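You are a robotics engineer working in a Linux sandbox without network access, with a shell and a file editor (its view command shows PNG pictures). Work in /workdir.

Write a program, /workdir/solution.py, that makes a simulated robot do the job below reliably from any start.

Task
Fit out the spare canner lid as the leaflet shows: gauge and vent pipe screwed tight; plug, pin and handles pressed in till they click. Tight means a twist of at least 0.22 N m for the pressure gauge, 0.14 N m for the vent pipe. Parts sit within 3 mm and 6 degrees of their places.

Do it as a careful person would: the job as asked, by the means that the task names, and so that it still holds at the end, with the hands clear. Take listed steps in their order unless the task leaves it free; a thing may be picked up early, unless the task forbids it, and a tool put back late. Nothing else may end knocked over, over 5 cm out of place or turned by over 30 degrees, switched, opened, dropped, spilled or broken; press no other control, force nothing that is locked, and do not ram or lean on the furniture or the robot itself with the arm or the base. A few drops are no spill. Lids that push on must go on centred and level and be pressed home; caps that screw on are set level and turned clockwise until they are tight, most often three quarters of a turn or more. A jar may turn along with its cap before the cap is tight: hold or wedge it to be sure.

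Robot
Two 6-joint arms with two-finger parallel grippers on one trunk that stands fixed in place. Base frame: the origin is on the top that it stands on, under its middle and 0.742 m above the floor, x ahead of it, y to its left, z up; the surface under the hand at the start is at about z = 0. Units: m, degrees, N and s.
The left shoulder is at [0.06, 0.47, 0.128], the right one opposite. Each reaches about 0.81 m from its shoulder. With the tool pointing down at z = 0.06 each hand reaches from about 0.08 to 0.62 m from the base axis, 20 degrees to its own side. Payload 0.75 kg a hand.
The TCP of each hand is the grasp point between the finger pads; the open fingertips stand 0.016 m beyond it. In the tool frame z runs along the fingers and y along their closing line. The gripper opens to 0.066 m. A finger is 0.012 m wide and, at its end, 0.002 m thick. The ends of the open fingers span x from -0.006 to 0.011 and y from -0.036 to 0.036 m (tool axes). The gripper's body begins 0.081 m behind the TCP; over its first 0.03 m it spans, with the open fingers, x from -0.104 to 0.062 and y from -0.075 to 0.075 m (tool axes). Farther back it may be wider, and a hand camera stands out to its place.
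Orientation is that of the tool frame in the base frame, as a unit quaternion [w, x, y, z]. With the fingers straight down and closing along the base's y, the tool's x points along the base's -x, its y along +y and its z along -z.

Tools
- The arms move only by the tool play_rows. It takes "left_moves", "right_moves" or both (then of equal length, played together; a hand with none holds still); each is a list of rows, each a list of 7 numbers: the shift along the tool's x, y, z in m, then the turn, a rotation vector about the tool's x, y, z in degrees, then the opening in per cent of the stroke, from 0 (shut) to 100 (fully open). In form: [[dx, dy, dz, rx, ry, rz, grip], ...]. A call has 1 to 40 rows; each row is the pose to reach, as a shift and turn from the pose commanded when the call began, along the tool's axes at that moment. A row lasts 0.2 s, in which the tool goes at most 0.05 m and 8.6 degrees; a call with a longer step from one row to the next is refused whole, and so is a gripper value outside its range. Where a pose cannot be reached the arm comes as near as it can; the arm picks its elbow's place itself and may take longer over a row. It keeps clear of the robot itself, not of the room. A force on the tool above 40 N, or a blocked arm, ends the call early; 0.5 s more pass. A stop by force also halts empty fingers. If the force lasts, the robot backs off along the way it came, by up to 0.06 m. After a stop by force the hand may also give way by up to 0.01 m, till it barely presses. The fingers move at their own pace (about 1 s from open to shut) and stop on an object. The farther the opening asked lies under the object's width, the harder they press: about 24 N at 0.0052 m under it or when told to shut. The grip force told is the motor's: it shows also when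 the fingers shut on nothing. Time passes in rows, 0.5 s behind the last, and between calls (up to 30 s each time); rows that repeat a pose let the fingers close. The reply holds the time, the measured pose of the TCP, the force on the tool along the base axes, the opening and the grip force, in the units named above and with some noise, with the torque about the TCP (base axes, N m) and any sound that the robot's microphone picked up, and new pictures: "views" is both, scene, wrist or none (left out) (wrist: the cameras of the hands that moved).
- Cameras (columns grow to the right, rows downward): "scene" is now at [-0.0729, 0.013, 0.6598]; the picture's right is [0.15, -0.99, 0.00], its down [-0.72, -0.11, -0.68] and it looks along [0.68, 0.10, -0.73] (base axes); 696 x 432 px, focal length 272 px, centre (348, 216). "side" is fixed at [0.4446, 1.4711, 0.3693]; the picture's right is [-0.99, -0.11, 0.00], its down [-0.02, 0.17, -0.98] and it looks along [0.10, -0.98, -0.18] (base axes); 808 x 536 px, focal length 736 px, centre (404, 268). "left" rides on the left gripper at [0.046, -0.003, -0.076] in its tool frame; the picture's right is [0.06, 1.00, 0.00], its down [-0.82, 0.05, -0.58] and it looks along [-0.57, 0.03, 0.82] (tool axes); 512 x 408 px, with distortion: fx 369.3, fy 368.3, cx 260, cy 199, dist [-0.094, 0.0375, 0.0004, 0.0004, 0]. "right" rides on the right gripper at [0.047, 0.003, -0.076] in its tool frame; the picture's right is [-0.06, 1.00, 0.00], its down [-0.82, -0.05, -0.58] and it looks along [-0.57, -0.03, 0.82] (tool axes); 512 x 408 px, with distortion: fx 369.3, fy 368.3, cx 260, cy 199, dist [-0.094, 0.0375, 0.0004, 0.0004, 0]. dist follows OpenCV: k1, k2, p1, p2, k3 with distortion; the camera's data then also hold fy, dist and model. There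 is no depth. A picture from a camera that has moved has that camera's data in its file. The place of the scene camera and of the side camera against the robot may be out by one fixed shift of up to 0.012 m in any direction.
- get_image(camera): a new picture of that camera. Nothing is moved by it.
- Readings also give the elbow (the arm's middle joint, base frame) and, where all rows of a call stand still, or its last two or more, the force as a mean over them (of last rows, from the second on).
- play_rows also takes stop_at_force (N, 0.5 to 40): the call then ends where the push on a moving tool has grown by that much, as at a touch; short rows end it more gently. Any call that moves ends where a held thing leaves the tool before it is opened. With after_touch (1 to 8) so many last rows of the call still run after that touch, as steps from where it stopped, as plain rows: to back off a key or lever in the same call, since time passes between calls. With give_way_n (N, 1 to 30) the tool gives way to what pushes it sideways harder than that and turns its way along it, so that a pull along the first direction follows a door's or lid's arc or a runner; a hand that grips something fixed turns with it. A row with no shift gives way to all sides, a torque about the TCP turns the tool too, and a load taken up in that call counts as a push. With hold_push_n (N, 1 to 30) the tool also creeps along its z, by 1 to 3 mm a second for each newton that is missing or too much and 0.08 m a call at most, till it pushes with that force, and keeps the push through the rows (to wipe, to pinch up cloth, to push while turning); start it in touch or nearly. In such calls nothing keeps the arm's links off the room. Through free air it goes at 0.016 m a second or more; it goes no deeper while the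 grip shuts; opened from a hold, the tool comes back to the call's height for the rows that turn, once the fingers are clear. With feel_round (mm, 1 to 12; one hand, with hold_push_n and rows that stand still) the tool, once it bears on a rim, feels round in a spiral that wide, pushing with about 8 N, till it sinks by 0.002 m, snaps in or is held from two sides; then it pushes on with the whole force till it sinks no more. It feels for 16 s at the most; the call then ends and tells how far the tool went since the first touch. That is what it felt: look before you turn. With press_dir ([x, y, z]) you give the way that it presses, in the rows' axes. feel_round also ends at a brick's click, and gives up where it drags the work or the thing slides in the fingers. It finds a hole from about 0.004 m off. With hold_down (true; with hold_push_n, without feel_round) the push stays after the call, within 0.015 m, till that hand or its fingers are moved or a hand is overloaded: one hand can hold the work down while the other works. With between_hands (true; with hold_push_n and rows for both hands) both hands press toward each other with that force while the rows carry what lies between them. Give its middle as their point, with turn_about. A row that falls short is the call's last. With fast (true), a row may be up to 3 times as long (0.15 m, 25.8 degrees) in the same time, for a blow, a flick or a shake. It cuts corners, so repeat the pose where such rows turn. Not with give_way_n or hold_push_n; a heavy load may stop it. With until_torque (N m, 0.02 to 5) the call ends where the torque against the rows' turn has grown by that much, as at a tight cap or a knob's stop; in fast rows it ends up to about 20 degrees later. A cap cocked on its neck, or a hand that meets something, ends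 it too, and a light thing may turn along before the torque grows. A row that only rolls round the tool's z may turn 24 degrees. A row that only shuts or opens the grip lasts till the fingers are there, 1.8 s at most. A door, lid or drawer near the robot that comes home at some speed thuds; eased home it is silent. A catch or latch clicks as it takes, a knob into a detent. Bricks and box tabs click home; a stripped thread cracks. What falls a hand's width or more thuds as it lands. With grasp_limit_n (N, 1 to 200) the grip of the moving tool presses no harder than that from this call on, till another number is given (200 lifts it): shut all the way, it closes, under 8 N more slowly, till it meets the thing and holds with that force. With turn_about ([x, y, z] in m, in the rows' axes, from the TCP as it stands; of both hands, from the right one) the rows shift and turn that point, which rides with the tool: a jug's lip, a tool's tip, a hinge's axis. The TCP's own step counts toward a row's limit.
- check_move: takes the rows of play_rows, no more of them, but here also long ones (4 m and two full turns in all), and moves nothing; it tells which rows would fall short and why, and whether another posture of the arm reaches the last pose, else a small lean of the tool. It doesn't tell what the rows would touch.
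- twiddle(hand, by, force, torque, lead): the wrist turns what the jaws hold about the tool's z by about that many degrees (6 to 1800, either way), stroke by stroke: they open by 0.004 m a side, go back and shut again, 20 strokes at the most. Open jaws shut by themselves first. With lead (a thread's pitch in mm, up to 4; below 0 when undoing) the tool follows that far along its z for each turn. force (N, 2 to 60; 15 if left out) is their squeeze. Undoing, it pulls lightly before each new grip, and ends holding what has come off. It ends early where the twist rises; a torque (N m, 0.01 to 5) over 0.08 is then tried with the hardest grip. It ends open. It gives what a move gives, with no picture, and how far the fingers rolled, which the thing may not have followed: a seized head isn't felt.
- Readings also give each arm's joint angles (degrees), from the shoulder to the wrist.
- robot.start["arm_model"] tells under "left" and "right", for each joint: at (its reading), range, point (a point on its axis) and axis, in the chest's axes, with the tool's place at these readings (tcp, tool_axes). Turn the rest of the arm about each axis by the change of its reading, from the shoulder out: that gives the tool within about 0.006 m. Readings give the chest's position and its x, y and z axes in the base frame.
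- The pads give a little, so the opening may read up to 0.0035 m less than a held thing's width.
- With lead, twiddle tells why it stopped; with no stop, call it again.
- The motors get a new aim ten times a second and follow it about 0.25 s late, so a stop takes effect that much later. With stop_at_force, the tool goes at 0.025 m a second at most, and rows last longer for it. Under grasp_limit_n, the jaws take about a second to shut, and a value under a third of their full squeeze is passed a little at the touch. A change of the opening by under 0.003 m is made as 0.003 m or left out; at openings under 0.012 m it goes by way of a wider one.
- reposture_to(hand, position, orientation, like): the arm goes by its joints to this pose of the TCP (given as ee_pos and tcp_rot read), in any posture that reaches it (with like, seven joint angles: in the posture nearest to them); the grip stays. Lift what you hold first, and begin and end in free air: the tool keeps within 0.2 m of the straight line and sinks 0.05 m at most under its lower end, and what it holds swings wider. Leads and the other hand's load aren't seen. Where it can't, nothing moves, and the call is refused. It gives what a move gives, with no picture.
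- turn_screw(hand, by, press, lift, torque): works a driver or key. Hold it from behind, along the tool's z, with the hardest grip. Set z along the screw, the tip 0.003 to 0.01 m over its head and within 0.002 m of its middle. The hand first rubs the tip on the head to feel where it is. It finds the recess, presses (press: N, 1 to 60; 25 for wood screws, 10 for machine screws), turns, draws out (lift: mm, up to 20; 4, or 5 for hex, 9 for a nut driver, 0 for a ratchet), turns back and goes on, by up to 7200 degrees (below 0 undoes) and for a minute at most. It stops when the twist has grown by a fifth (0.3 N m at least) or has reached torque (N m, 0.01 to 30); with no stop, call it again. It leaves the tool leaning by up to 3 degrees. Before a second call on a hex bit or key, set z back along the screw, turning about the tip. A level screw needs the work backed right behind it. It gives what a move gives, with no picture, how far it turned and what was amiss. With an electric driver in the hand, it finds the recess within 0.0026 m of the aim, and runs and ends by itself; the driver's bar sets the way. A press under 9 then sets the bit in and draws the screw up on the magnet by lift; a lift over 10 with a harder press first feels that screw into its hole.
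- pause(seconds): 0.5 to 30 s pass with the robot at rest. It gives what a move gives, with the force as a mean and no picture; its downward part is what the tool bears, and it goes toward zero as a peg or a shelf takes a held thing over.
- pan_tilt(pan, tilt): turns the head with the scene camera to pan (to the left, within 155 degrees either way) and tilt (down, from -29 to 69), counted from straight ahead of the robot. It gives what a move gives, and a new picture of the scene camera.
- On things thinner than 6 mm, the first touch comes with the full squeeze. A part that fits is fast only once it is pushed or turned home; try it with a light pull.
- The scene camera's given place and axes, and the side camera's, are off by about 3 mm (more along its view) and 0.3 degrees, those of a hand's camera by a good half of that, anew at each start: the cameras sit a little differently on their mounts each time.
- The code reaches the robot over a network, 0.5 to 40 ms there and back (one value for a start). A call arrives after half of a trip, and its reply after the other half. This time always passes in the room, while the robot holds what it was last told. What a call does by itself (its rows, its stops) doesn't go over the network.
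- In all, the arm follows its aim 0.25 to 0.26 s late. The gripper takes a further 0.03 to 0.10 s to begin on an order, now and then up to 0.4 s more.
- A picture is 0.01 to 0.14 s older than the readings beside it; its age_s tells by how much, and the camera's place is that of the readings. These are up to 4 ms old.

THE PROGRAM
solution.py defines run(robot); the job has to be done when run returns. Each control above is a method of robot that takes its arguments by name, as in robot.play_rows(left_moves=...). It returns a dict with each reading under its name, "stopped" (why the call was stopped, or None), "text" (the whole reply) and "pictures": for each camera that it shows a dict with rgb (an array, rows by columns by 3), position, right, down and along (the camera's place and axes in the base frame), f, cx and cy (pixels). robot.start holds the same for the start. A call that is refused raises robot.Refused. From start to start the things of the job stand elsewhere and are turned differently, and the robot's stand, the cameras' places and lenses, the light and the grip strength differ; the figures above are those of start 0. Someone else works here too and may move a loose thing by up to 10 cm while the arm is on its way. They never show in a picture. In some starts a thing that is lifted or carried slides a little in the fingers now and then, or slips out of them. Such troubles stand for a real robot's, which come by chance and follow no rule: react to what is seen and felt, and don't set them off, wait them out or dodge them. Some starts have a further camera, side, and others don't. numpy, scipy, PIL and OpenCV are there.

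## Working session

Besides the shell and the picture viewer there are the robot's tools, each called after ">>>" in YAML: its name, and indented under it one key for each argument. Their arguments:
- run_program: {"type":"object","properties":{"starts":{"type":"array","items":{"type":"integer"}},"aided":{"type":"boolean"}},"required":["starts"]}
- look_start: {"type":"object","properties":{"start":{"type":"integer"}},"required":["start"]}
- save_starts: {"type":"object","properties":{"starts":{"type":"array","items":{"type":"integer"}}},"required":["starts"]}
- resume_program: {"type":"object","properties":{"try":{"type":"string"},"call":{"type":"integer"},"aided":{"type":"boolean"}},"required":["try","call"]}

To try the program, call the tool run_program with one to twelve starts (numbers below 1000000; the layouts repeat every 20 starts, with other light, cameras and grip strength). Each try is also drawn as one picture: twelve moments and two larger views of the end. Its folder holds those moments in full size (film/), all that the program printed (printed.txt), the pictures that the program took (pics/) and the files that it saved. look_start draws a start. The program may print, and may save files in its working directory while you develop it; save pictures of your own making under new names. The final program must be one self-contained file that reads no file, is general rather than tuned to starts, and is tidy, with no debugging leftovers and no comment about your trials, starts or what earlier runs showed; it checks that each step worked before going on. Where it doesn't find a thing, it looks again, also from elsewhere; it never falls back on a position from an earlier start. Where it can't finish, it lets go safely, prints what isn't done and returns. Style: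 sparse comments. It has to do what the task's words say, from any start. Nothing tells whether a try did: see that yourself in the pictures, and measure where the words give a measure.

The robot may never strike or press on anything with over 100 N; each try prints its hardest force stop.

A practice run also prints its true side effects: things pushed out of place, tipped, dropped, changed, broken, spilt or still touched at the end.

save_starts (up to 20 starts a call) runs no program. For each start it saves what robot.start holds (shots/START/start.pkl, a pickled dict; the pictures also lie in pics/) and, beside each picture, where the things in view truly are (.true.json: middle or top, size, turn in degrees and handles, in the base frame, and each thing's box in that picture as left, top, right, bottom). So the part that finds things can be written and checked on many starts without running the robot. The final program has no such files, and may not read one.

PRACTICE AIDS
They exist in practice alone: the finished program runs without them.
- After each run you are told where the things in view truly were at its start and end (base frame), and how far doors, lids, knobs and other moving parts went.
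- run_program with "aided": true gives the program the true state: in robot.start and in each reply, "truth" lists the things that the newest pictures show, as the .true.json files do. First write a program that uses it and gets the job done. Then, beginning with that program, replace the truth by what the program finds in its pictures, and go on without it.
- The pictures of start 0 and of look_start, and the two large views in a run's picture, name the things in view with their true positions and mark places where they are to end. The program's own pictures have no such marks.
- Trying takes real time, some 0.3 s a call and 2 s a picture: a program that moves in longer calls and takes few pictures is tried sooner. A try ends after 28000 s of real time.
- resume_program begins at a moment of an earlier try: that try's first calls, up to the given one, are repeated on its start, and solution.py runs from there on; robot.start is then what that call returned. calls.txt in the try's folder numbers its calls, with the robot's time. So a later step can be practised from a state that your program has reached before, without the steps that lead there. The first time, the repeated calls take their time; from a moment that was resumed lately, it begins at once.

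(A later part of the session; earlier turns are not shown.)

```bash
cd /workdir && sed -n 1,620p solution.py
```

```text
"""Fit out the spare canner lid: washer, gauge, vent pipe, weight, rings, plug, pin, handles.

All poses are 4 x 4 matrices in the lid's frame (origin on the table under the lid's middle).
Both arms are calibrated against the lid with their own cameras; parts are found by fitting
edge models to the pictures.
"""
import contextlib
import copy
import itertools
import operator

import cv2
import numpy as np
from scipy.spatial.transform import Rotation

X, Y, Z = np.eye(3)
MM = 0.001
rad, deg, norm, by_cost = np.radians, np.degrees, np.linalg.norm, operator.itemgetter(0)


def rot(v):
    return cv2.Rodrigues(np.asarray(v, float))[0]


def rotvec(R):
    return Rotation.from_matrix(R).as_rotvec()


def pose(R=None, p=(0, 0, 0)):
    T = np.eye(4)
    if R is not None:
        T[:3, :3] = R
    T[:3, 3] = p
    return T


def shift(p):
    return pose(None, p)


def spin(axis, degrees):
    return pose(rot(axis * rad(degrees)))


def inv(T):
    return pose(T[:3, :3].T, -T[:3, :3].T @ T[:3, 3])


def apply(T, points):
    return np.asarray(points) @ T[:3, :3].T + T[:3, 3]


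def apply_all(poses, points):
    return points @ poses[:, :3, :3].transpose(0, 2, 1) + poses[:, None, :3, 3]


def twist(x):
    return pose(rot(x[3:]), x[:3])


def untwist(T):
    return np.r_[T[:3, 3], rotvec(T[:3, :3])]


def unit(v):
    return v / np.maximum(norm(v, axis=-1, keepdims=True), 1e-12)


def angle(a, b):
    return deg(np.arccos(np.clip(unit(a) @ unit(b), -1, 1)))


def yaw_of(T):
    return deg(np.arctan2(T[1, 0], T[0, 0]))


def on_table(T):
    return shift(T[:3, 3] * [1, 1, 0]) @ spin(Z, yaw_of(T))


def turn_onto(a, b):
    return rot(unit(np.cross(a, b) + 1e-9 * np.roll(a, 1)) * rad(angle(a, b)))


def between(A, B, t):
    R = A[:3, :3] @ rot(t * rotvec(A[:3, :3].T @ B[:3, :3]))
    return pose(R, A[:3, 3] + t * (B - A)[:3, 3])


def spread(mm, degrees):
    """Information matrix of a pose known to so many mm and degrees (one value or three each)."""
    return np.diag(np.r_[np.ones(3) * mm * MM, np.ones(3) * rad(degrees)] ** -2.0)


class Trouble(Exception):
    """A step that did not work out, and may be tried again."""


class Lost(Exception):
    """The job cannot go on."""


# ---------------------------------------------------------------- shapes

class Solid:
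    """A box, or a cylinder along its own z that may have a bore; edges may be rounded off."""

    def __init__(self, T, half, cylinder, bore=0.0, fillet=0.0, drawn=(0, 1, 2)):
        self.T, self.back, self.half = T, inv(T), np.array(half, float)
        self.cylinder, self.bore, self.fillet, self.drawn = cylinder, bore, fillet, drawn

    def moved(self, T):
        return Solid(T @ self.T, self.half, self.cylinder, self.bore, self.fillet, self.drawn)

    def edges(self, eye, step):
        """Points and tangents of the sharp edges, and of the contours that the eye sees."""
        h, eye, found = self.half, apply(self.back, eye), []

        def add(points, tangents, first, second, fillet):
            tangents = np.broadcast_to(tangents, points.shape)
            if fillet:
                out = unit(np.cross(tangents, eye - points))
                a, b = (out * first).sum(1), (out * second).sum(1)
                points = points + fillet * (out * np.sign(a + b)[:, None] - first - second)
                points, tangents = points[a * b > 0], tangents[a * b > 0]
            found.append((points, tangents))

        def line(centre, axis):
            n = max(1, round(2 * h[axis] / step))
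            return centre + np.outer((np.arange(n) + 0.5) / n * 2 - 1, np.eye(3)[axis] * (h - self.fillet))

        if self.cylinder:
            for r in filter(None, (h[0], self.bore)):
                n = max(8, round(2 * np.pi * r / step))
                a = (np.arange(n) + 0.5) * 2 * np.pi / n
                out = np.c_[np.cos(a), np.sin(a), np.zeros(n)]
                for end in (-Z, Z):
                    add(r * out + end * h, out[:, [1, 0, 2]] * [-1, 1, 0], out, end, self.fillet * (r == h[0]))
            if norm(eye[:2]) > h[0]:
                for a in np.arctan2(eye[1], eye[0]) + np.arccos(h[0] / norm(eye[:2])) * np.array([-1, 1]):
                    add(line(h * [np.cos(a), np.sin(a), 0], 2), Z, X, Y, 0)
        else:
            for axis, u, v in itertools.product(self.drawn, (-1, 1), (-1, 1)):
                along, first, second = np.roll(np.diag([1.0, u, v]), axis, 1)
                add(line((first + second) * h, axis), along, first, second, self.fillet)
        points, tangents = map(np.vstack, zip(*found))
        return apply(self.T, points), tangents @ self.T[:3, :3].T

    def crossing(self, points, eye):
        """Where the line from each point (0) to the eye (1) enters the solid, and if it does."""
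        skin = 0.15 * MM + 0.3 * self.fillet
        p, h = apply(self.back, points), self.half - skin
        d = apply(self.back, eye) - p + 1e-12

        def in_circle(r):
            a, b = (d[:, :2] ** 2).sum(1), (p[:, :2] * d[:, :2]).sum(1)
            root = np.sqrt(np.maximum(b * b - a * ((p[:, :2] ** 2).sum(1) - r * r), 0))
            return (-b - root) / a, (-b + root) / a

        lo, hi = (-h * np.sign(d) - p) / d, (h * np.sign(d) - p) / d
        if self.cylinder:
            lo[:, :2], hi[:, :2] = (t[:, None] for t in in_circle(h[0]))
        lo, hi = lo.max(1), hi.min(1)
        if self.bore:
            start, end = in_circle(self.bore + skin)
            hi = np.where((start < hi) & (hi < end), start, hi)
        return hi, lo < hi

    def distance(self, points):
        p = np.abs(apply(self.back, points))
        if self.cylinder:
            d = np.stack([np.hypot(p[..., 0], p[..., 1]), p[..., 2]], -1) - self.half[1:]
        else:
            d = p - self.half
        return norm(np.maximum(d, 0), axis=-1) + np.minimum(d.max(-1), 0)


def disc(r, z0, z1, x=0, y=0, bore=0, fillet=0, drawn=(2,)):
    half = np.array([r, r, (z1 - z0) / 2]) * MM
    return Solid(shift(np.array([x, y, (z0 + z1) / 2]) * MM), half, True, bore * MM, fillet * MM, drawn)


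def block(hx, hy, z0, z1, x=0, y=0, fillet=0, drawn=(0, 1, 2)):
    half = np.array([hx, hy, (z1 - z0) / 2]) * MM
    return Solid(shift(np.array([x, y, (z0 + z1) / 2]) * MM), half, False, 0, fillet * MM, drawn)


def placed(shape, T):
    return [solid.moved(T) for solid in shape]


def covered(shape, points, eye):
    hidden = np.zeros(len(points), bool)
    for solid in shape:
        at, hit = solid.crossing(points, eye)
        hidden |= hit & (at > 0)
    return hidden


def nearest(shape, points):
    return np.min([solid.distance(points) for solid in shape], 0)


def lifted(points, shape):
    """The points, each raised onto the top of whatever part of the shape lies over it."""
    rise = [np.where(hit, at, 0) for at, hit in (solid.crossing(points, 100 * Z) for solid in shape)]
    return points + np.outer(100 * np.max(rise, 0, initial=0), Z)


def outline(shape, eye, step):
    """The edges of a shape that the eye sees: points, tangents, and which lie on its silhouette."""
    points, tangents = map(np.vstack, zip(*(s.edges(eye, step) for s in shape if s.drawn)))
    hidden, inner = np.zeros((2, len(points)), bool)
    for solid in shape:
        at, hit = solid.crossing(points, eye)
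        hidden |= hit & (at > 0)
        inner |= hit
    return points[~hidden], tangents[~hidden], ~inner[~hidden]


def hull(shape, step):
    """Points along all edges and round sides of a shape."""
    sharp = [Solid(s.T, s.half, s.cylinder) for s in shape]
    return np.vstack([s.edges(apply(s.T, rot(Z * a) @ X), step)[0]
                      for s in sharp for a in ((0, 1.05, 2.1) if s.cylinder else (0,))])


def clearance(points, margins, shape):
    """How far the points stay clear of the table and of a shape, beyond their margins."""
    least = (points[..., 2] - margins).min()
    low, high = points.reshape(-1, 3).min(0), points.reshape(-1, 3).max(0)
    for solid in shape:
        centre, extent = solid.T[:3, 3], np.abs(solid.T[:3, :3]) @ solid.half
        if norm(np.maximum(np.maximum(low - centre, centre - high) - extent, 0)) - np.max(margins) <= max(least, 0):
            least = min(least, (solid.distance(points) - margins).min())
    return least


LID = [disc(135, 12, 26), disc(14, 53, 56.4), disc(4.2, 56.4, 71),
       disc(13, 53, 55.3, y=72), disc(3, 55.3, 65.5, y=72),
       disc(12, 53, 61.6, y=-72, bore=5.4), disc(9, 53, 61.6, x=-72, bore=3.9)]
for sign in (1, -1):
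    LID += [block(29, 28, 21, 28.2, y=148 * sign), block(19.6, 2.7, 28.2, 40.2, y=160.4 * sign)]
LID += [disc(132 - 6.5 * k, 13, 31 + 5.45 * k, drawn=()) for k in range(5)]
BOARD = [block(160, 360, 0, 12, x=10)]
HOLDERS = [block(30, 3, 12, 20, x=25, y=y + aside) for y in (235, 320) for aside in (-12.5, 12.5)]
HOLDERS += [disc(11, 12, 20, 30, -240), disc(10, 12, 20, 30, -310), disc(4.2, 12, 22, 100, -240),
            disc(9, 12, 20, 100, -310), disc(4.2, 20, 32, 100, -310), disc(3.2, 12, 20, 110, 235)]
LEAFLET = [block(1.5, 210, 0, 304, x=1.5).moved(shift((0.19, 0.22, 0.002)) @ spin(Y, 30))]


def behind_leaflet(ahead, aside):
    """The room that the leaflet's stand takes up, with so many mm to spare."""
    return [block(80, 210 + aside, 0, 310, x=80).moved(shift((0.19 - ahead * MM, 0.22, 0)) @ spin(Y, 30)),
            block(100, 210 + aside, 0, 10, x=292 - ahead, y=220)]


# ---------------------------------------------------------------- parts

class Kind:
    """A sort of part. Its origin is the middle of its underside, and z points up once it is fitted.

    It is let go at `drop` over its seat, and has to be brought in from `entry` over that (mm).
    A grip is a point, a turn (y is the closing line) and a width; paint tests a pixel's colour.
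    """

    def __init__(self, name, shape, grips, rests, entry, drop, finish=None, torque=0.0, turns=None,
                 paint=lambda red, yellow, light: True):
        self.name, self.shape, self.finish, self.torque, self.paint = name, shape, finish, torque, paint
        self.entry, self.drop, self.round = entry * MM, drop * MM, turns is None
        self.hull = hull(shape, 5 * MM)
        self.middle = Z * self.hull[:, 2].max() / 2
        self.radius = norm(self.hull - self.middle, axis=1).max()
        self.grips = [(shift(np.multiply(at, MM)) @ turn, width * MM) for at, turn, width in grips]
        self.rests = [shift(-Z * ((self.hull - self.middle) @ T[2, :3]).min()) @ T @ shift(-self.middle) for T in rests]
        self.alike = [spin(Z, a) for a in range(0, 360, 15 if self.round else 180)]
        self.turns = [T[:3, :3] for T in turns or (
            spin(Z, 137.5 * i) @ spin(Y, deg(np.arccos(1 - i / 110))) for i in np.arange(0.5, 220))]


def turnings(yaws, pitches, rolls, first=(np.eye(4),)):
    return [spin(Z, a) @ spin(Y, b) @ spin(X, c) @ T for a in yaws for b in pitches for c in rolls for T in first]


LEVEL, ON_SIDE, ON_END = np.eye(4), spin(X, 90), spin(Y, 90)
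WASHER = Kind('washer', [disc(13.5, 0, 4, bore=5.5)], [((0, 0, 2), LEVEL, 27), ((0, 0, 3.6), LEVEL, 27)], [LEVEL],
              entry=12.1, drop=2.5, paint=lambda red, yellow, light: (red > 0.2) & (yellow > 0.08))
RING = Kind('ring', [disc(22.5, 0, 7, bore=14)], [((0, 0, 3.5), LEVEL, 45)], [LEVEL],
            entry=45, drop=1, paint=lambda red, yellow, light: yellow > 0.14)
VENT = Kind('vent pipe',
            [disc(13.5, 0, 13.2, bore=4), disc(13.5, 11.8, 14.5, fillet=1.3), disc(3.9, 13, 40, fillet=1.2)],
            [((0, 0, 8), LEVEL, 27), ((0, 0, 20), ON_SIDE, 40)], [LEVEL, ON_END],
            entry=6.2, drop=4, finish='screw', torque=0.14)
WEIGHT = Kind('weight', [disc(21, 0, 4.1, bore=7.3), disc(12.9, 4.1, 27.6, fillet=1.2),
                         disc(8, 25.6, 39, fillet=1), disc(10.7, 36.1, 50.2, fillet=3.2)],
              [((0, 0, 17), LEVEL, 26), ((0, 0, 25.1), ON_SIDE, 50.2)], [LEVEL, spin(Y, 101)], entry=22, drop=0)
PLUG = Kind('plug', [disc(5.3, 0, 10, fillet=2.5), disc(11, 7.2, 19, fillet=1.7)],
            [((0, 0, 14), LEVEL, 22), ((0, 0, 9.5), ON_SIDE, 19)], [LEVEL, ON_END],
            entry=6.2, drop=1, finish='press', paint=lambda red, yellow, light: yellow < -0.05)
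PIN = Kind('pin', [disc(4, 0, 11, fillet=3), disc(7.45, 7.3, 25.2, fillet=1.9)],
           [((0, 0, 17), LEVEL, 15), ((0, 0, 12.6), ON_SIDE, 25.2)], [ON_END],
           entry=6.3, drop=1, finish='press', paint=lambda red, yellow, light: (red > 0.28) & (yellow < 0.1))
HANDLE = Kind('handle', [block(45, 14.6, 0, 13.3), block(45, 15, 11.8, 22, fillet=3)],
              [((x, 0, 11), turn, width) for x in (0, -25, 25) for turn, width in ((LEVEL, 30), (ON_SIDE, 22))],
              [LEVEL, ON_END, spin(Y, -90)], entry=11, drop=1, finish='press',
              turns=turnings(range(0, 180, 10), (-26, -13, 0, 13, 26), (-16, 0, 16), (LEVEL, ON_SIDE))
              + turnings(range(0, 180, 12), [90], [0]),
              paint=lambda red, yellow, light: (light < 0.8) & (yellow < 0.12))
GAUGE = Kind('gauge', [block(10, 5.77, 0, 14.1, drawn=(1, 2)).moved(spin(Z, a)) for a in (0, 60, 120)]
             + [disc(5.9, 14.1, 23.2), disc(27.9, -11.2, 11.2, fillet=1.8).moved(shift(Z * 50 * MM) @ ON_SIDE)],
             [((0, 0, 58), LEVEL, 22.4)] + [((0, 0, 50), spin(Y, a) @ spin(Z, 90), 56) for a in (0, -30, 30, -55, 55)],
             [LEVEL, ON_SIDE, spin(X, -90)], entry=6.6, drop=4, finish='screw', torque=0.22,
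             turns=turnings(range(0, 360, 12), (-14, 0, 14), (76, 90, 104))
             + turnings(range(0, 180, 12), (0, -70, 70, -92, 92), [0]))
GAUGE.alike = [LEVEL]
GAUGE_HEADING = -84  # whole turns and a few degrees later, the dial faces the lock pin
THREAD_LEAD_IN = 16  # degrees that a loose gauge turns before its thread catches
WEIGHT_SHOULDER = 27.6 * MM
CLEAREST_FIRST = [WASHER, RING, PLUG, PIN, WEIGHT, HANDLE, GAUGE, VENT]


class Part:
    """One part: its seat on the lid, the holder where it is kept, and what is known of it so far."""

    def __init__(self, kind, side, seat, holder=None):
        self.kind, self.side, self.seat = kind, side, shift(np.multiply(seat, MM))
        self.holder = [np.multiply(holder, MM)] if holder else []
        self.T = self.in_hand = self.grasp = self.taken_at = self.taken_from = None
        self.leads, self.duds, self.falls, self.views, self.tried, self.clicks = [], [], [], [], [], 0
        self.placed = self.done = self.turned_right = False

    def middle(self):
        return apply(self.T, self.kind.middle)

    def solids(self):
        return [] if self.T is None else placed(self.kind.shape, self.T)


def tidy(kind, T):
    """The same pose of a round part, turned about its axis so that its y is level."""
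    if kind in (WASHER, RING) and T[2, 2] < 0:
        T = T @ shift(2 * kind.middle) @ spin(X, 180)
    return T @ spin(Z, deg(np.arctan2(T[2, 1], T[2, 0]))) if kind.round else T


# ---------------------------------------------------------------- pictures

FINGER = np.array([[-22.9, 6.0, -44.4], [-1.1, -0.1, 15.2], [8.9, 0.15, 16.4], [16.9, 21.3, -27.1]]) * MM


class View:
    """One picture of a hand's camera; its pose follows the arm's current calibration."""

    def __init__(self, arm, picture):
        self.arm, self.q, self.gap, self.rgb = arm, arm.q.copy(), arm.gap, picture['rgb']
        self.focal = np.array([picture['f'], picture.get('fy', picture['f'])])
        self.centre = np.array([picture['cx'], picture['cy']])
        self.dist = picture.get('dist', np.zeros(5))
        self.size = np.array(self.rgb.shape[1::-1])
        self.smooth = cv2.GaussianBlur(self.rgb.astype(np.float32), (0, 0), 0.7)
        self.mean = cv2.GaussianBlur(self.smooth, (0, 0), 2.5) + 14
        self.free = self.past_fingers()
        self.maps = {}

    @property
    def T(self):
        return self.arm.camera(self.q)

    def project(self, points):
        k1, k2, p1, p2, _ = self.dist
        n = points[..., :2] / np.maximum(points[..., 2:], MM)
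        x, y, r2 = n[..., :1], n[..., 1:], (n * n).sum(-1, keepdims=True)
        skew = np.concatenate([2 * p1 * x * y + p2 * (r2 + 2 * x * x),
                               2 * p2 * x * y + p1 * (r2 + 2 * y * y)], -1)
        return (n * (1 + k1 * r2 + k2 * r2 * r2) + skew) * self.focal + self.centre

    def pixels(self, points):
        return self.project(apply(inv(self.T), points))

    def lookup(self, table, uv):
        u, v = np.moveaxis(np.clip(np.rint(uv), 0, self.size - 1).astype(int), -1, 0)
        return table[..., v, u]

    def finger(self, sign, mount):
        """Corners of a finger's outline in the camera's frame."""
        return apply(inv(mount), (FINGER + Y * self.gap / 2) * [1, sign, 1])

    def past_fingers(self):
        mask = np.ones(self.rgb.shape[:2], np.uint8)
        for sign in (1, -1):
            corners = self.finger(sign, self.arm.mount)
            edge = np.vstack([np.linspace(a, b, 12) for a, b in zip(corners, corners[1:])])
            edge = self.project(edge[np.abs(edge[:, 0] / edge[:, 2]) < 0.85])
            far = self.centre[0] + sign * 600
            hull = np.vstack([[(far, 900), (edge[0, 0], 900)], edge, [(far, edge[-1, 1] - 25)]])
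            cv2.fillPoly(mask, [np.rint(hull).astype(np.int32)], 0)
        mask[0] = mask[-1] = mask[:, 0] = mask[:, -1] = 0
        return cv2.erode(mask, np.ones((7, 7), np.uint8)) > 0

    def profile(self, image, uv, normals, steps):
        grid = uv[:, None] + normals[:, None] * steps[:, None]
        return cv2.remap(image, grid.astype(np.float32), None, cv2.INTER_LINEAR, borderMode=cv2.BORDER_REPLICATE)

    def mount_from_fingers(self):
        """How the camera sits against the fingers: normal equations for a twist of its mount."""
        def marks(x):
            points, tangents = [], []
            for sign in (1, -1):
                corners = self.finger(sign, twist(x) @ self.arm.nominal_mount)
                for a, b, n in zip(corners, corners[1:], (24, 7, 24)):
                    points.append(np.linspace(a, b, n)[1:-1])
                    tangents.append(np.tile((b - a) * sign, (n - 2, 1)))
            points, tangents = np.vstack(points), np.vstack(tangents)
            uv = self.project(points)
            return uv, unit(self.project(points + tangents * 1e-3) - uv)[:, ::-1] * [1, -1]

        x = np.zeros(6)
        for reach in (30, 20, 10, 5, 3, 3):
            (uv, normals), s = marks(x), np.arange(-reach, reach + 0.1, 0.5)
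            rise = np.maximum(np.diff(self.profile(self.smooth.mean(2), uv, normals, s)), 0)
            s = s[1:] - 0.25
            share = rise ** 2 * (np.abs(s - s[rise.argmax(1), None]) < 1.6)
            offset = (share * s).sum(1) / (share.sum(1) + 1e-9)
            weight = (rise.max(1) > 5) & (uv > 4).all(1) & (uv < self.size - 5).all(1)
            weight = weight / (1 + (offset / (0.3 * reach)) ** 2)
            J = np.array([((marks(x + step)[0] - uv) * normals).sum(1) for step in np.eye(6) * 1e-5]).T / 1e-5
            info = J.T @ (J * weight[:, None])
            pull = J.T @ (weight * offset) + info @ x
            x = np.linalg.solve(info + spread(2, 0.3), pull)
        return info, pull

    def sample(self, shape, T, spacing, others=()):
        """Edge points of a shape at T with their pixels, image normals and silhouette flags."""
        M = inv(self.T) @ T
        eye = inv(M)[:3, 3]
        points, tangents, outer = outline(shape, eye, spacing * norm(eye) / self.focal[0])
        uv = self.project(apply(M, points))
        along = unit(self.project(apply(M, points + tangents * 1e-4)) - uv)
        seen = self.lookup(self.free, uv) & ~covered(others, apply(T, points), self.T[:3, 3])
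        return points, uv, along[:, ::-1] * [1, -1], outer, seen

    @staticmethod
    def contrast(change, mean):
        """Colour change against the local colour; a change of hue counts more than one of shade."""
        size = norm(mean, axis=-1, keepdims=True)
        shade = (change * mean).sum(-1, keepdims=True) / size ** 2 * mean
        return (shade + 2.5 * (change - shade)) / size

    def nearest_edges(self, uv, normals, reach):
        """Offset to the likeliest edge along each normal, and how clear that edge is."""
        s = np.arange(-reach - 1, reach + 1.01, 0.5)
        along = normals[:, ::-1] * [1, -1]
        colours = sum(self.profile(self.smooth, uv + k * along, normals, s) for k in (-1.5, 0, 1.5)) / 3
        change, s = colours[:, 2:] - colours[:, :-2], s[1:-1]
        size = norm(change, axis=2)
        e = norm(self.contrast(change, self.profile(self.mean, uv, normals, s)), axis=2)
        peak = (size[:, 1:-1] >= size[:, :-2]) & (size[:, 1:-1] > size[:, 2:])
        liking = peak * (e / (e + 0.06) * np.exp(-(s / reach) ** 2))[:, 1:-1]
        i, k = np.arange(len(uv)), liking.argmax(1) + 1
        a, b, c = size[i, k - 1], size[i, k], size[i, k + 1]
        offset = s[k] + 0.5 * np.clip(0.5 * (a - c) / np.minimum(a - 2 * b + c, -1e-9), -0.5, 0.5)
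        return offset, peak[i, k - 1] * e[i, k] ** 2 / (e[i, k] ** 2 + 0.04 ** 2)

    def responses(self, slack, faint=0.025):
        """For eight directions: how much (of 255) of an edge facing that way lies within slack pixels."""
        if slack not in self.maps:
            image = cv2.GaussianBlur(self.smooth, (0, 0), 0.7)
            gx, gy = (self.contrast(cv2.Sobel(image, -1, *d) / 8, self.mean) for d in ((1, 0), (0, 1)))
            xx, yy, xy = (gx * gx).sum(2), (gy * gy).sum(2), (gx * gy).sum(2)
            kernel = cv2.getStructuringElement(cv2.MORPH_ELLIPSE, (2 * slack + 1,) * 2)
            maps = []
            for a in np.arange(8) * np.pi / 8:
                e = (np.cos(a) ** 2 * xx + np.sin(2 * a) * xy + np.sin(a) ** 2 * yy).astype(np.float32)
                e = self.free * e / (e + 6 * (xx + yy - e) + faint ** 2)
                maps.append(cv2.GaussianBlur(cv2.dilate(e, kernel), (0, 0), 0.3 + 0.6 * slack))
            self.maps[slack] = np.rint(255 * np.where(self.free, maps, 0.25)).astype(np.uint8)
        return self.maps[slack]

    def shows(self, points):
        local = apply(inv(self.T), points)
        return self.lookup(self.free, self.project(local)) & (norm(local[..., :2], axis=-1) < local[..., 2])

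    def silhouette(self, solids):
        mask = np.zeros(self.free.shape, np.uint8)
        for solid in solids:
            local = apply(inv(self.T), hull([solid], 0.02))
            local = local[norm(local[:, :2], axis=1) < 1.3 * local[:, 2]]
            if len(local) > 2:
                cv2.fillConvexPoly(mask, cv2.convexHull(np.rint(self.project(local)).astype(np.int32)), 1)
        return cv2.dilate(mask, np.ones((7, 7), np.uint8)) > 0

    def lines(self, solids):
        """Where the picture should show the edges of these solids."""
        mask = np.zeros(self.free.shape, np.uint8)
        _, uv, _, _, seen = self.sample(solids, np.eye(4), 2)
        for u, v in np.rint(uv[seen]).astype(int).tolist():
            cv2.circle(mask, (u, v), 4, 1, -1)
        return mask > 0

    def painted(self, kind):
        """Where the picture has the colour of this kind of part."""
        r, g, b = self.smooth.transpose(2, 0, 1)
        total = r + g + b + 30
        return self.free & kind.paint((r - g) / total, (g - b) / total, total / np.median(total[self.free]))

    def score(self, uv, normals, slack):
        bins = np.rint(np.arctan2(normals[:, 1], normals[:, 0]) * 8 / np.pi).astype(int) % 8
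        u, v = np.moveaxis(np.clip(np.rint(uv), 0, self.size - 1).astype(int), -1, 0)
        return self.responses(slack)[bins, v, u] / np.float32(255)


class Fit:
    """The pose of a shape that best matches the edges in some views, starting from a guess."""

    def __init__(self, shape, T, views, prior, reaches=(6, 4, 3, 2, 2), others=(), slop=0.0, spacing=3):
        guess, drift = T, np.zeros((len(views), 2))
        for reach in reaches:
            self.info, pull, found = np.zeros((6, 6)), np.zeros(6), []
            marks = []
            for view, d in zip(views, drift):
                points, uv, normals, outer, seen = view.sample(shape, T, spacing, others)
                if seen.sum() < 8:
                    found.append(None)
                    continue
                points, uv, normals, outer = points[seen], uv[seen], normals[seen], outer[seen]
                offset, clear = view.nearest_edges(uv + d, normals, reach)
                weight = np.where(outer, 1, 0.6)
                marks.append((weight * clear * np.exp(-(offset / 1.2) ** 2), weight))
                weight = weight * clear / (1 + (offset / (0.35 * reach)) ** 2)
                M = inv(view.T) @ T
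                J = np.array([((view.project(apply(M @ twist(step), points)) - uv) * normals).sum(1)
                              for step in np.eye(6) * 1e-5]).T / 1e-5
                J = np.c_[J, normals]
                H, g = J.T @ (J * weight[:, None]), J.T @ (weight * (offset + normals @ d))
                K = np.linalg.inv(H[6:, 6:] + np.eye(2) / (slop + 1e-3) ** 2)
                self.info += H[:6, :6] - H[:6, 6:] @ K @ H[6:, :6]
                pull += g[:6] - H[:6, 6:] @ K @ g[6:]
                found.append((K, H[6:, :6], g[6:]))
            x = np.linalg.solve(self.info + prior, pull + prior @ untwist(inv(T) @ guess))
            T = T @ twist(x)
            for k, terms in enumerate(found):
                if terms:
                    drift[k] = terms[0] @ (terms[2] - terms[1] @ x)
        self.T = T
        self.count = sum(len(w) for _, w in marks)
        self.quality = sum(m.sum() for m, _ in marks) / (sum(w.sum() for _, w in marks) + 5)


def peaks(scores, places, apart, count):
    """Indices of the best scores whose places lie apart from each other."""
    scores, best = scores.astype(float), []
    while len(best) < count and np.isfinite(scores.max()):
        best.append(scores.argmax())
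        scores[(np.abs(places - places[best[-1]]) < apart).all(1)] = -np.inf
    return best


def locate(shape, view, reach, turn, others=()):
    """Fit a shape that stands within reach (m) and turn (degrees) of where the view expects it."""
    points, _, normals, _, seen = view.sample(shape, np.eye(4), 8, others)
    if reach < 0.05:
        points, normals = points[seen], normals[seen]
    step = 4.5 * norm(view.T[:3, 3]) / view.focal[0]
    across = np.arange(-(reach // step), reach // step + 1) * step
    offsets = np.array(list(itertools.product(across, across, [0])))
    back = inv(view.T)
    guesses, scores = [], []
    for yaw, rise in itertools.product(np.arange(-turn, turn + 0.1, 3), (-0.01, 0, 0.01)):
        T = shift(Z * rise) @ spin(Z, yaw)
        for some in np.array_split(offsets, 1 + len(offsets) // 200):
            uv = view.project(apply(back, apply(T, points) + some[:, None]))
            scores.append(view.score(uv, normals, 3).mean(1))
        guesses.append(np.c_[offsets + Z * rise, np.zeros((len(offsets), 2)), np.full(len(offsets), rad(yaw))])
    scores, guesses = np.concatenate(scores), np.vstack(guesses)
    fits = [Fit(shape, twist(guesses[k]), [view], spread(10, 4), (10, 8, 6, 4, 3, 2, 2), others, spacing=4)
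            for k in peaks(scores, guesses, [1.5 * step, 1.5 * step, 1, 1, 1, 0.07], 4)]
    return max(fits, key=lambda fit: fit.quality)


def search(kind, views, centre, known, keep=6):
    """Likely poses of a part that rests on the table or the known solids, its middle near a point."""
    reach = [0.012 + 0.4 * kind.radius] * 2 + [0.018]
    pixel = min(norm(view.T[:3, 3] - centre) / view.focal[0] for view in views)
    slack = int(np.clip(0.06 * kind.radius / pixel, 2, 6))
    across = [np.arange(-(r // step), r // step + 1) * step for r, step in zip(reach, [1.5 * slack * pixel] * 3)]
    places = centre + np.stack(np.meshgrid(*across, indexing='ij'), -1).reshape(-1, 3)
    poses = np.array([pose(R, centre - R @ kind.middle) for R in kind.turns])
    low = np.array([(kind.hull @ T[2, :3]).min() + T[2, 3] - centre[2] for T in poses])
    afloat = np.minimum(places[:, 2], nearest(known, places)) + low[:, None]
    scores = -1.0 * (places[:, 2] + low[:, None] < -5 * MM) - 30 * np.maximum(afloat - 4 * MM, 0)
    for view in views:
        cells, index = np.unique(np.rint((view.pixels(places) - view.pixels(centre)) / slack), axis=0,
                                 return_inverse=True)
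        for T, score in zip(poses, scores):
            _, uv, normals, outer, _ = view.sample(kind.shape, T, 2.5 * slack)
            weight = np.where(outer, 1, 0.6)
            matches = view.score(uv + slack * cells[:, None], normals, slack) @ weight
            score += matches[index.ravel()] / (weight.sum() + 5)
        best = np.argsort(-scores.max(1))[:max(40, len(poses) // 2)]
        poses, scores = poses[best], scores[best]
    return [shift(places[score.argmax()] - centre) @ T for T, score in zip(poses[:keep], scores)]


def blobs(kind, views, masks, spots, count):
    """The spots where something of this size and colour shows outside the masks."""
    total, weight = np.zeros((2, len(spots)))
    for view, mask in zip(views, masks):
        def blurred(image):
            small = cv2.resize(image.astype(np.float32), None, fx=0.25, fy=0.25, interpolation=cv2.INTER_AREA)
            return cv2.resize(cv2.GaussianBlur(small, (0, 0), 190 * kind.radius), tuple(view.size))

        unknown, uv = ~mask, view.pixels(spots)
        edges = np.array([blurred((e / 255) ** 2 * unknown * view.free) for e in view.responses(0, 0.06)])
        corners = np.sqrt(edges[:4] * edges[4:]).mean(0) * blurred(view.painted(kind) & unknown)
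        trust = view.shows(spots) * view.lookup(blurred(view.free), uv) ** 2
        total += trust * view.lookup(corners, uv)
        weight += trust
    return [spots[k] for k in peaks(total / (weight + 0.3), spots, max(0.025, kind.radius), count) if total[k] > 0]
```

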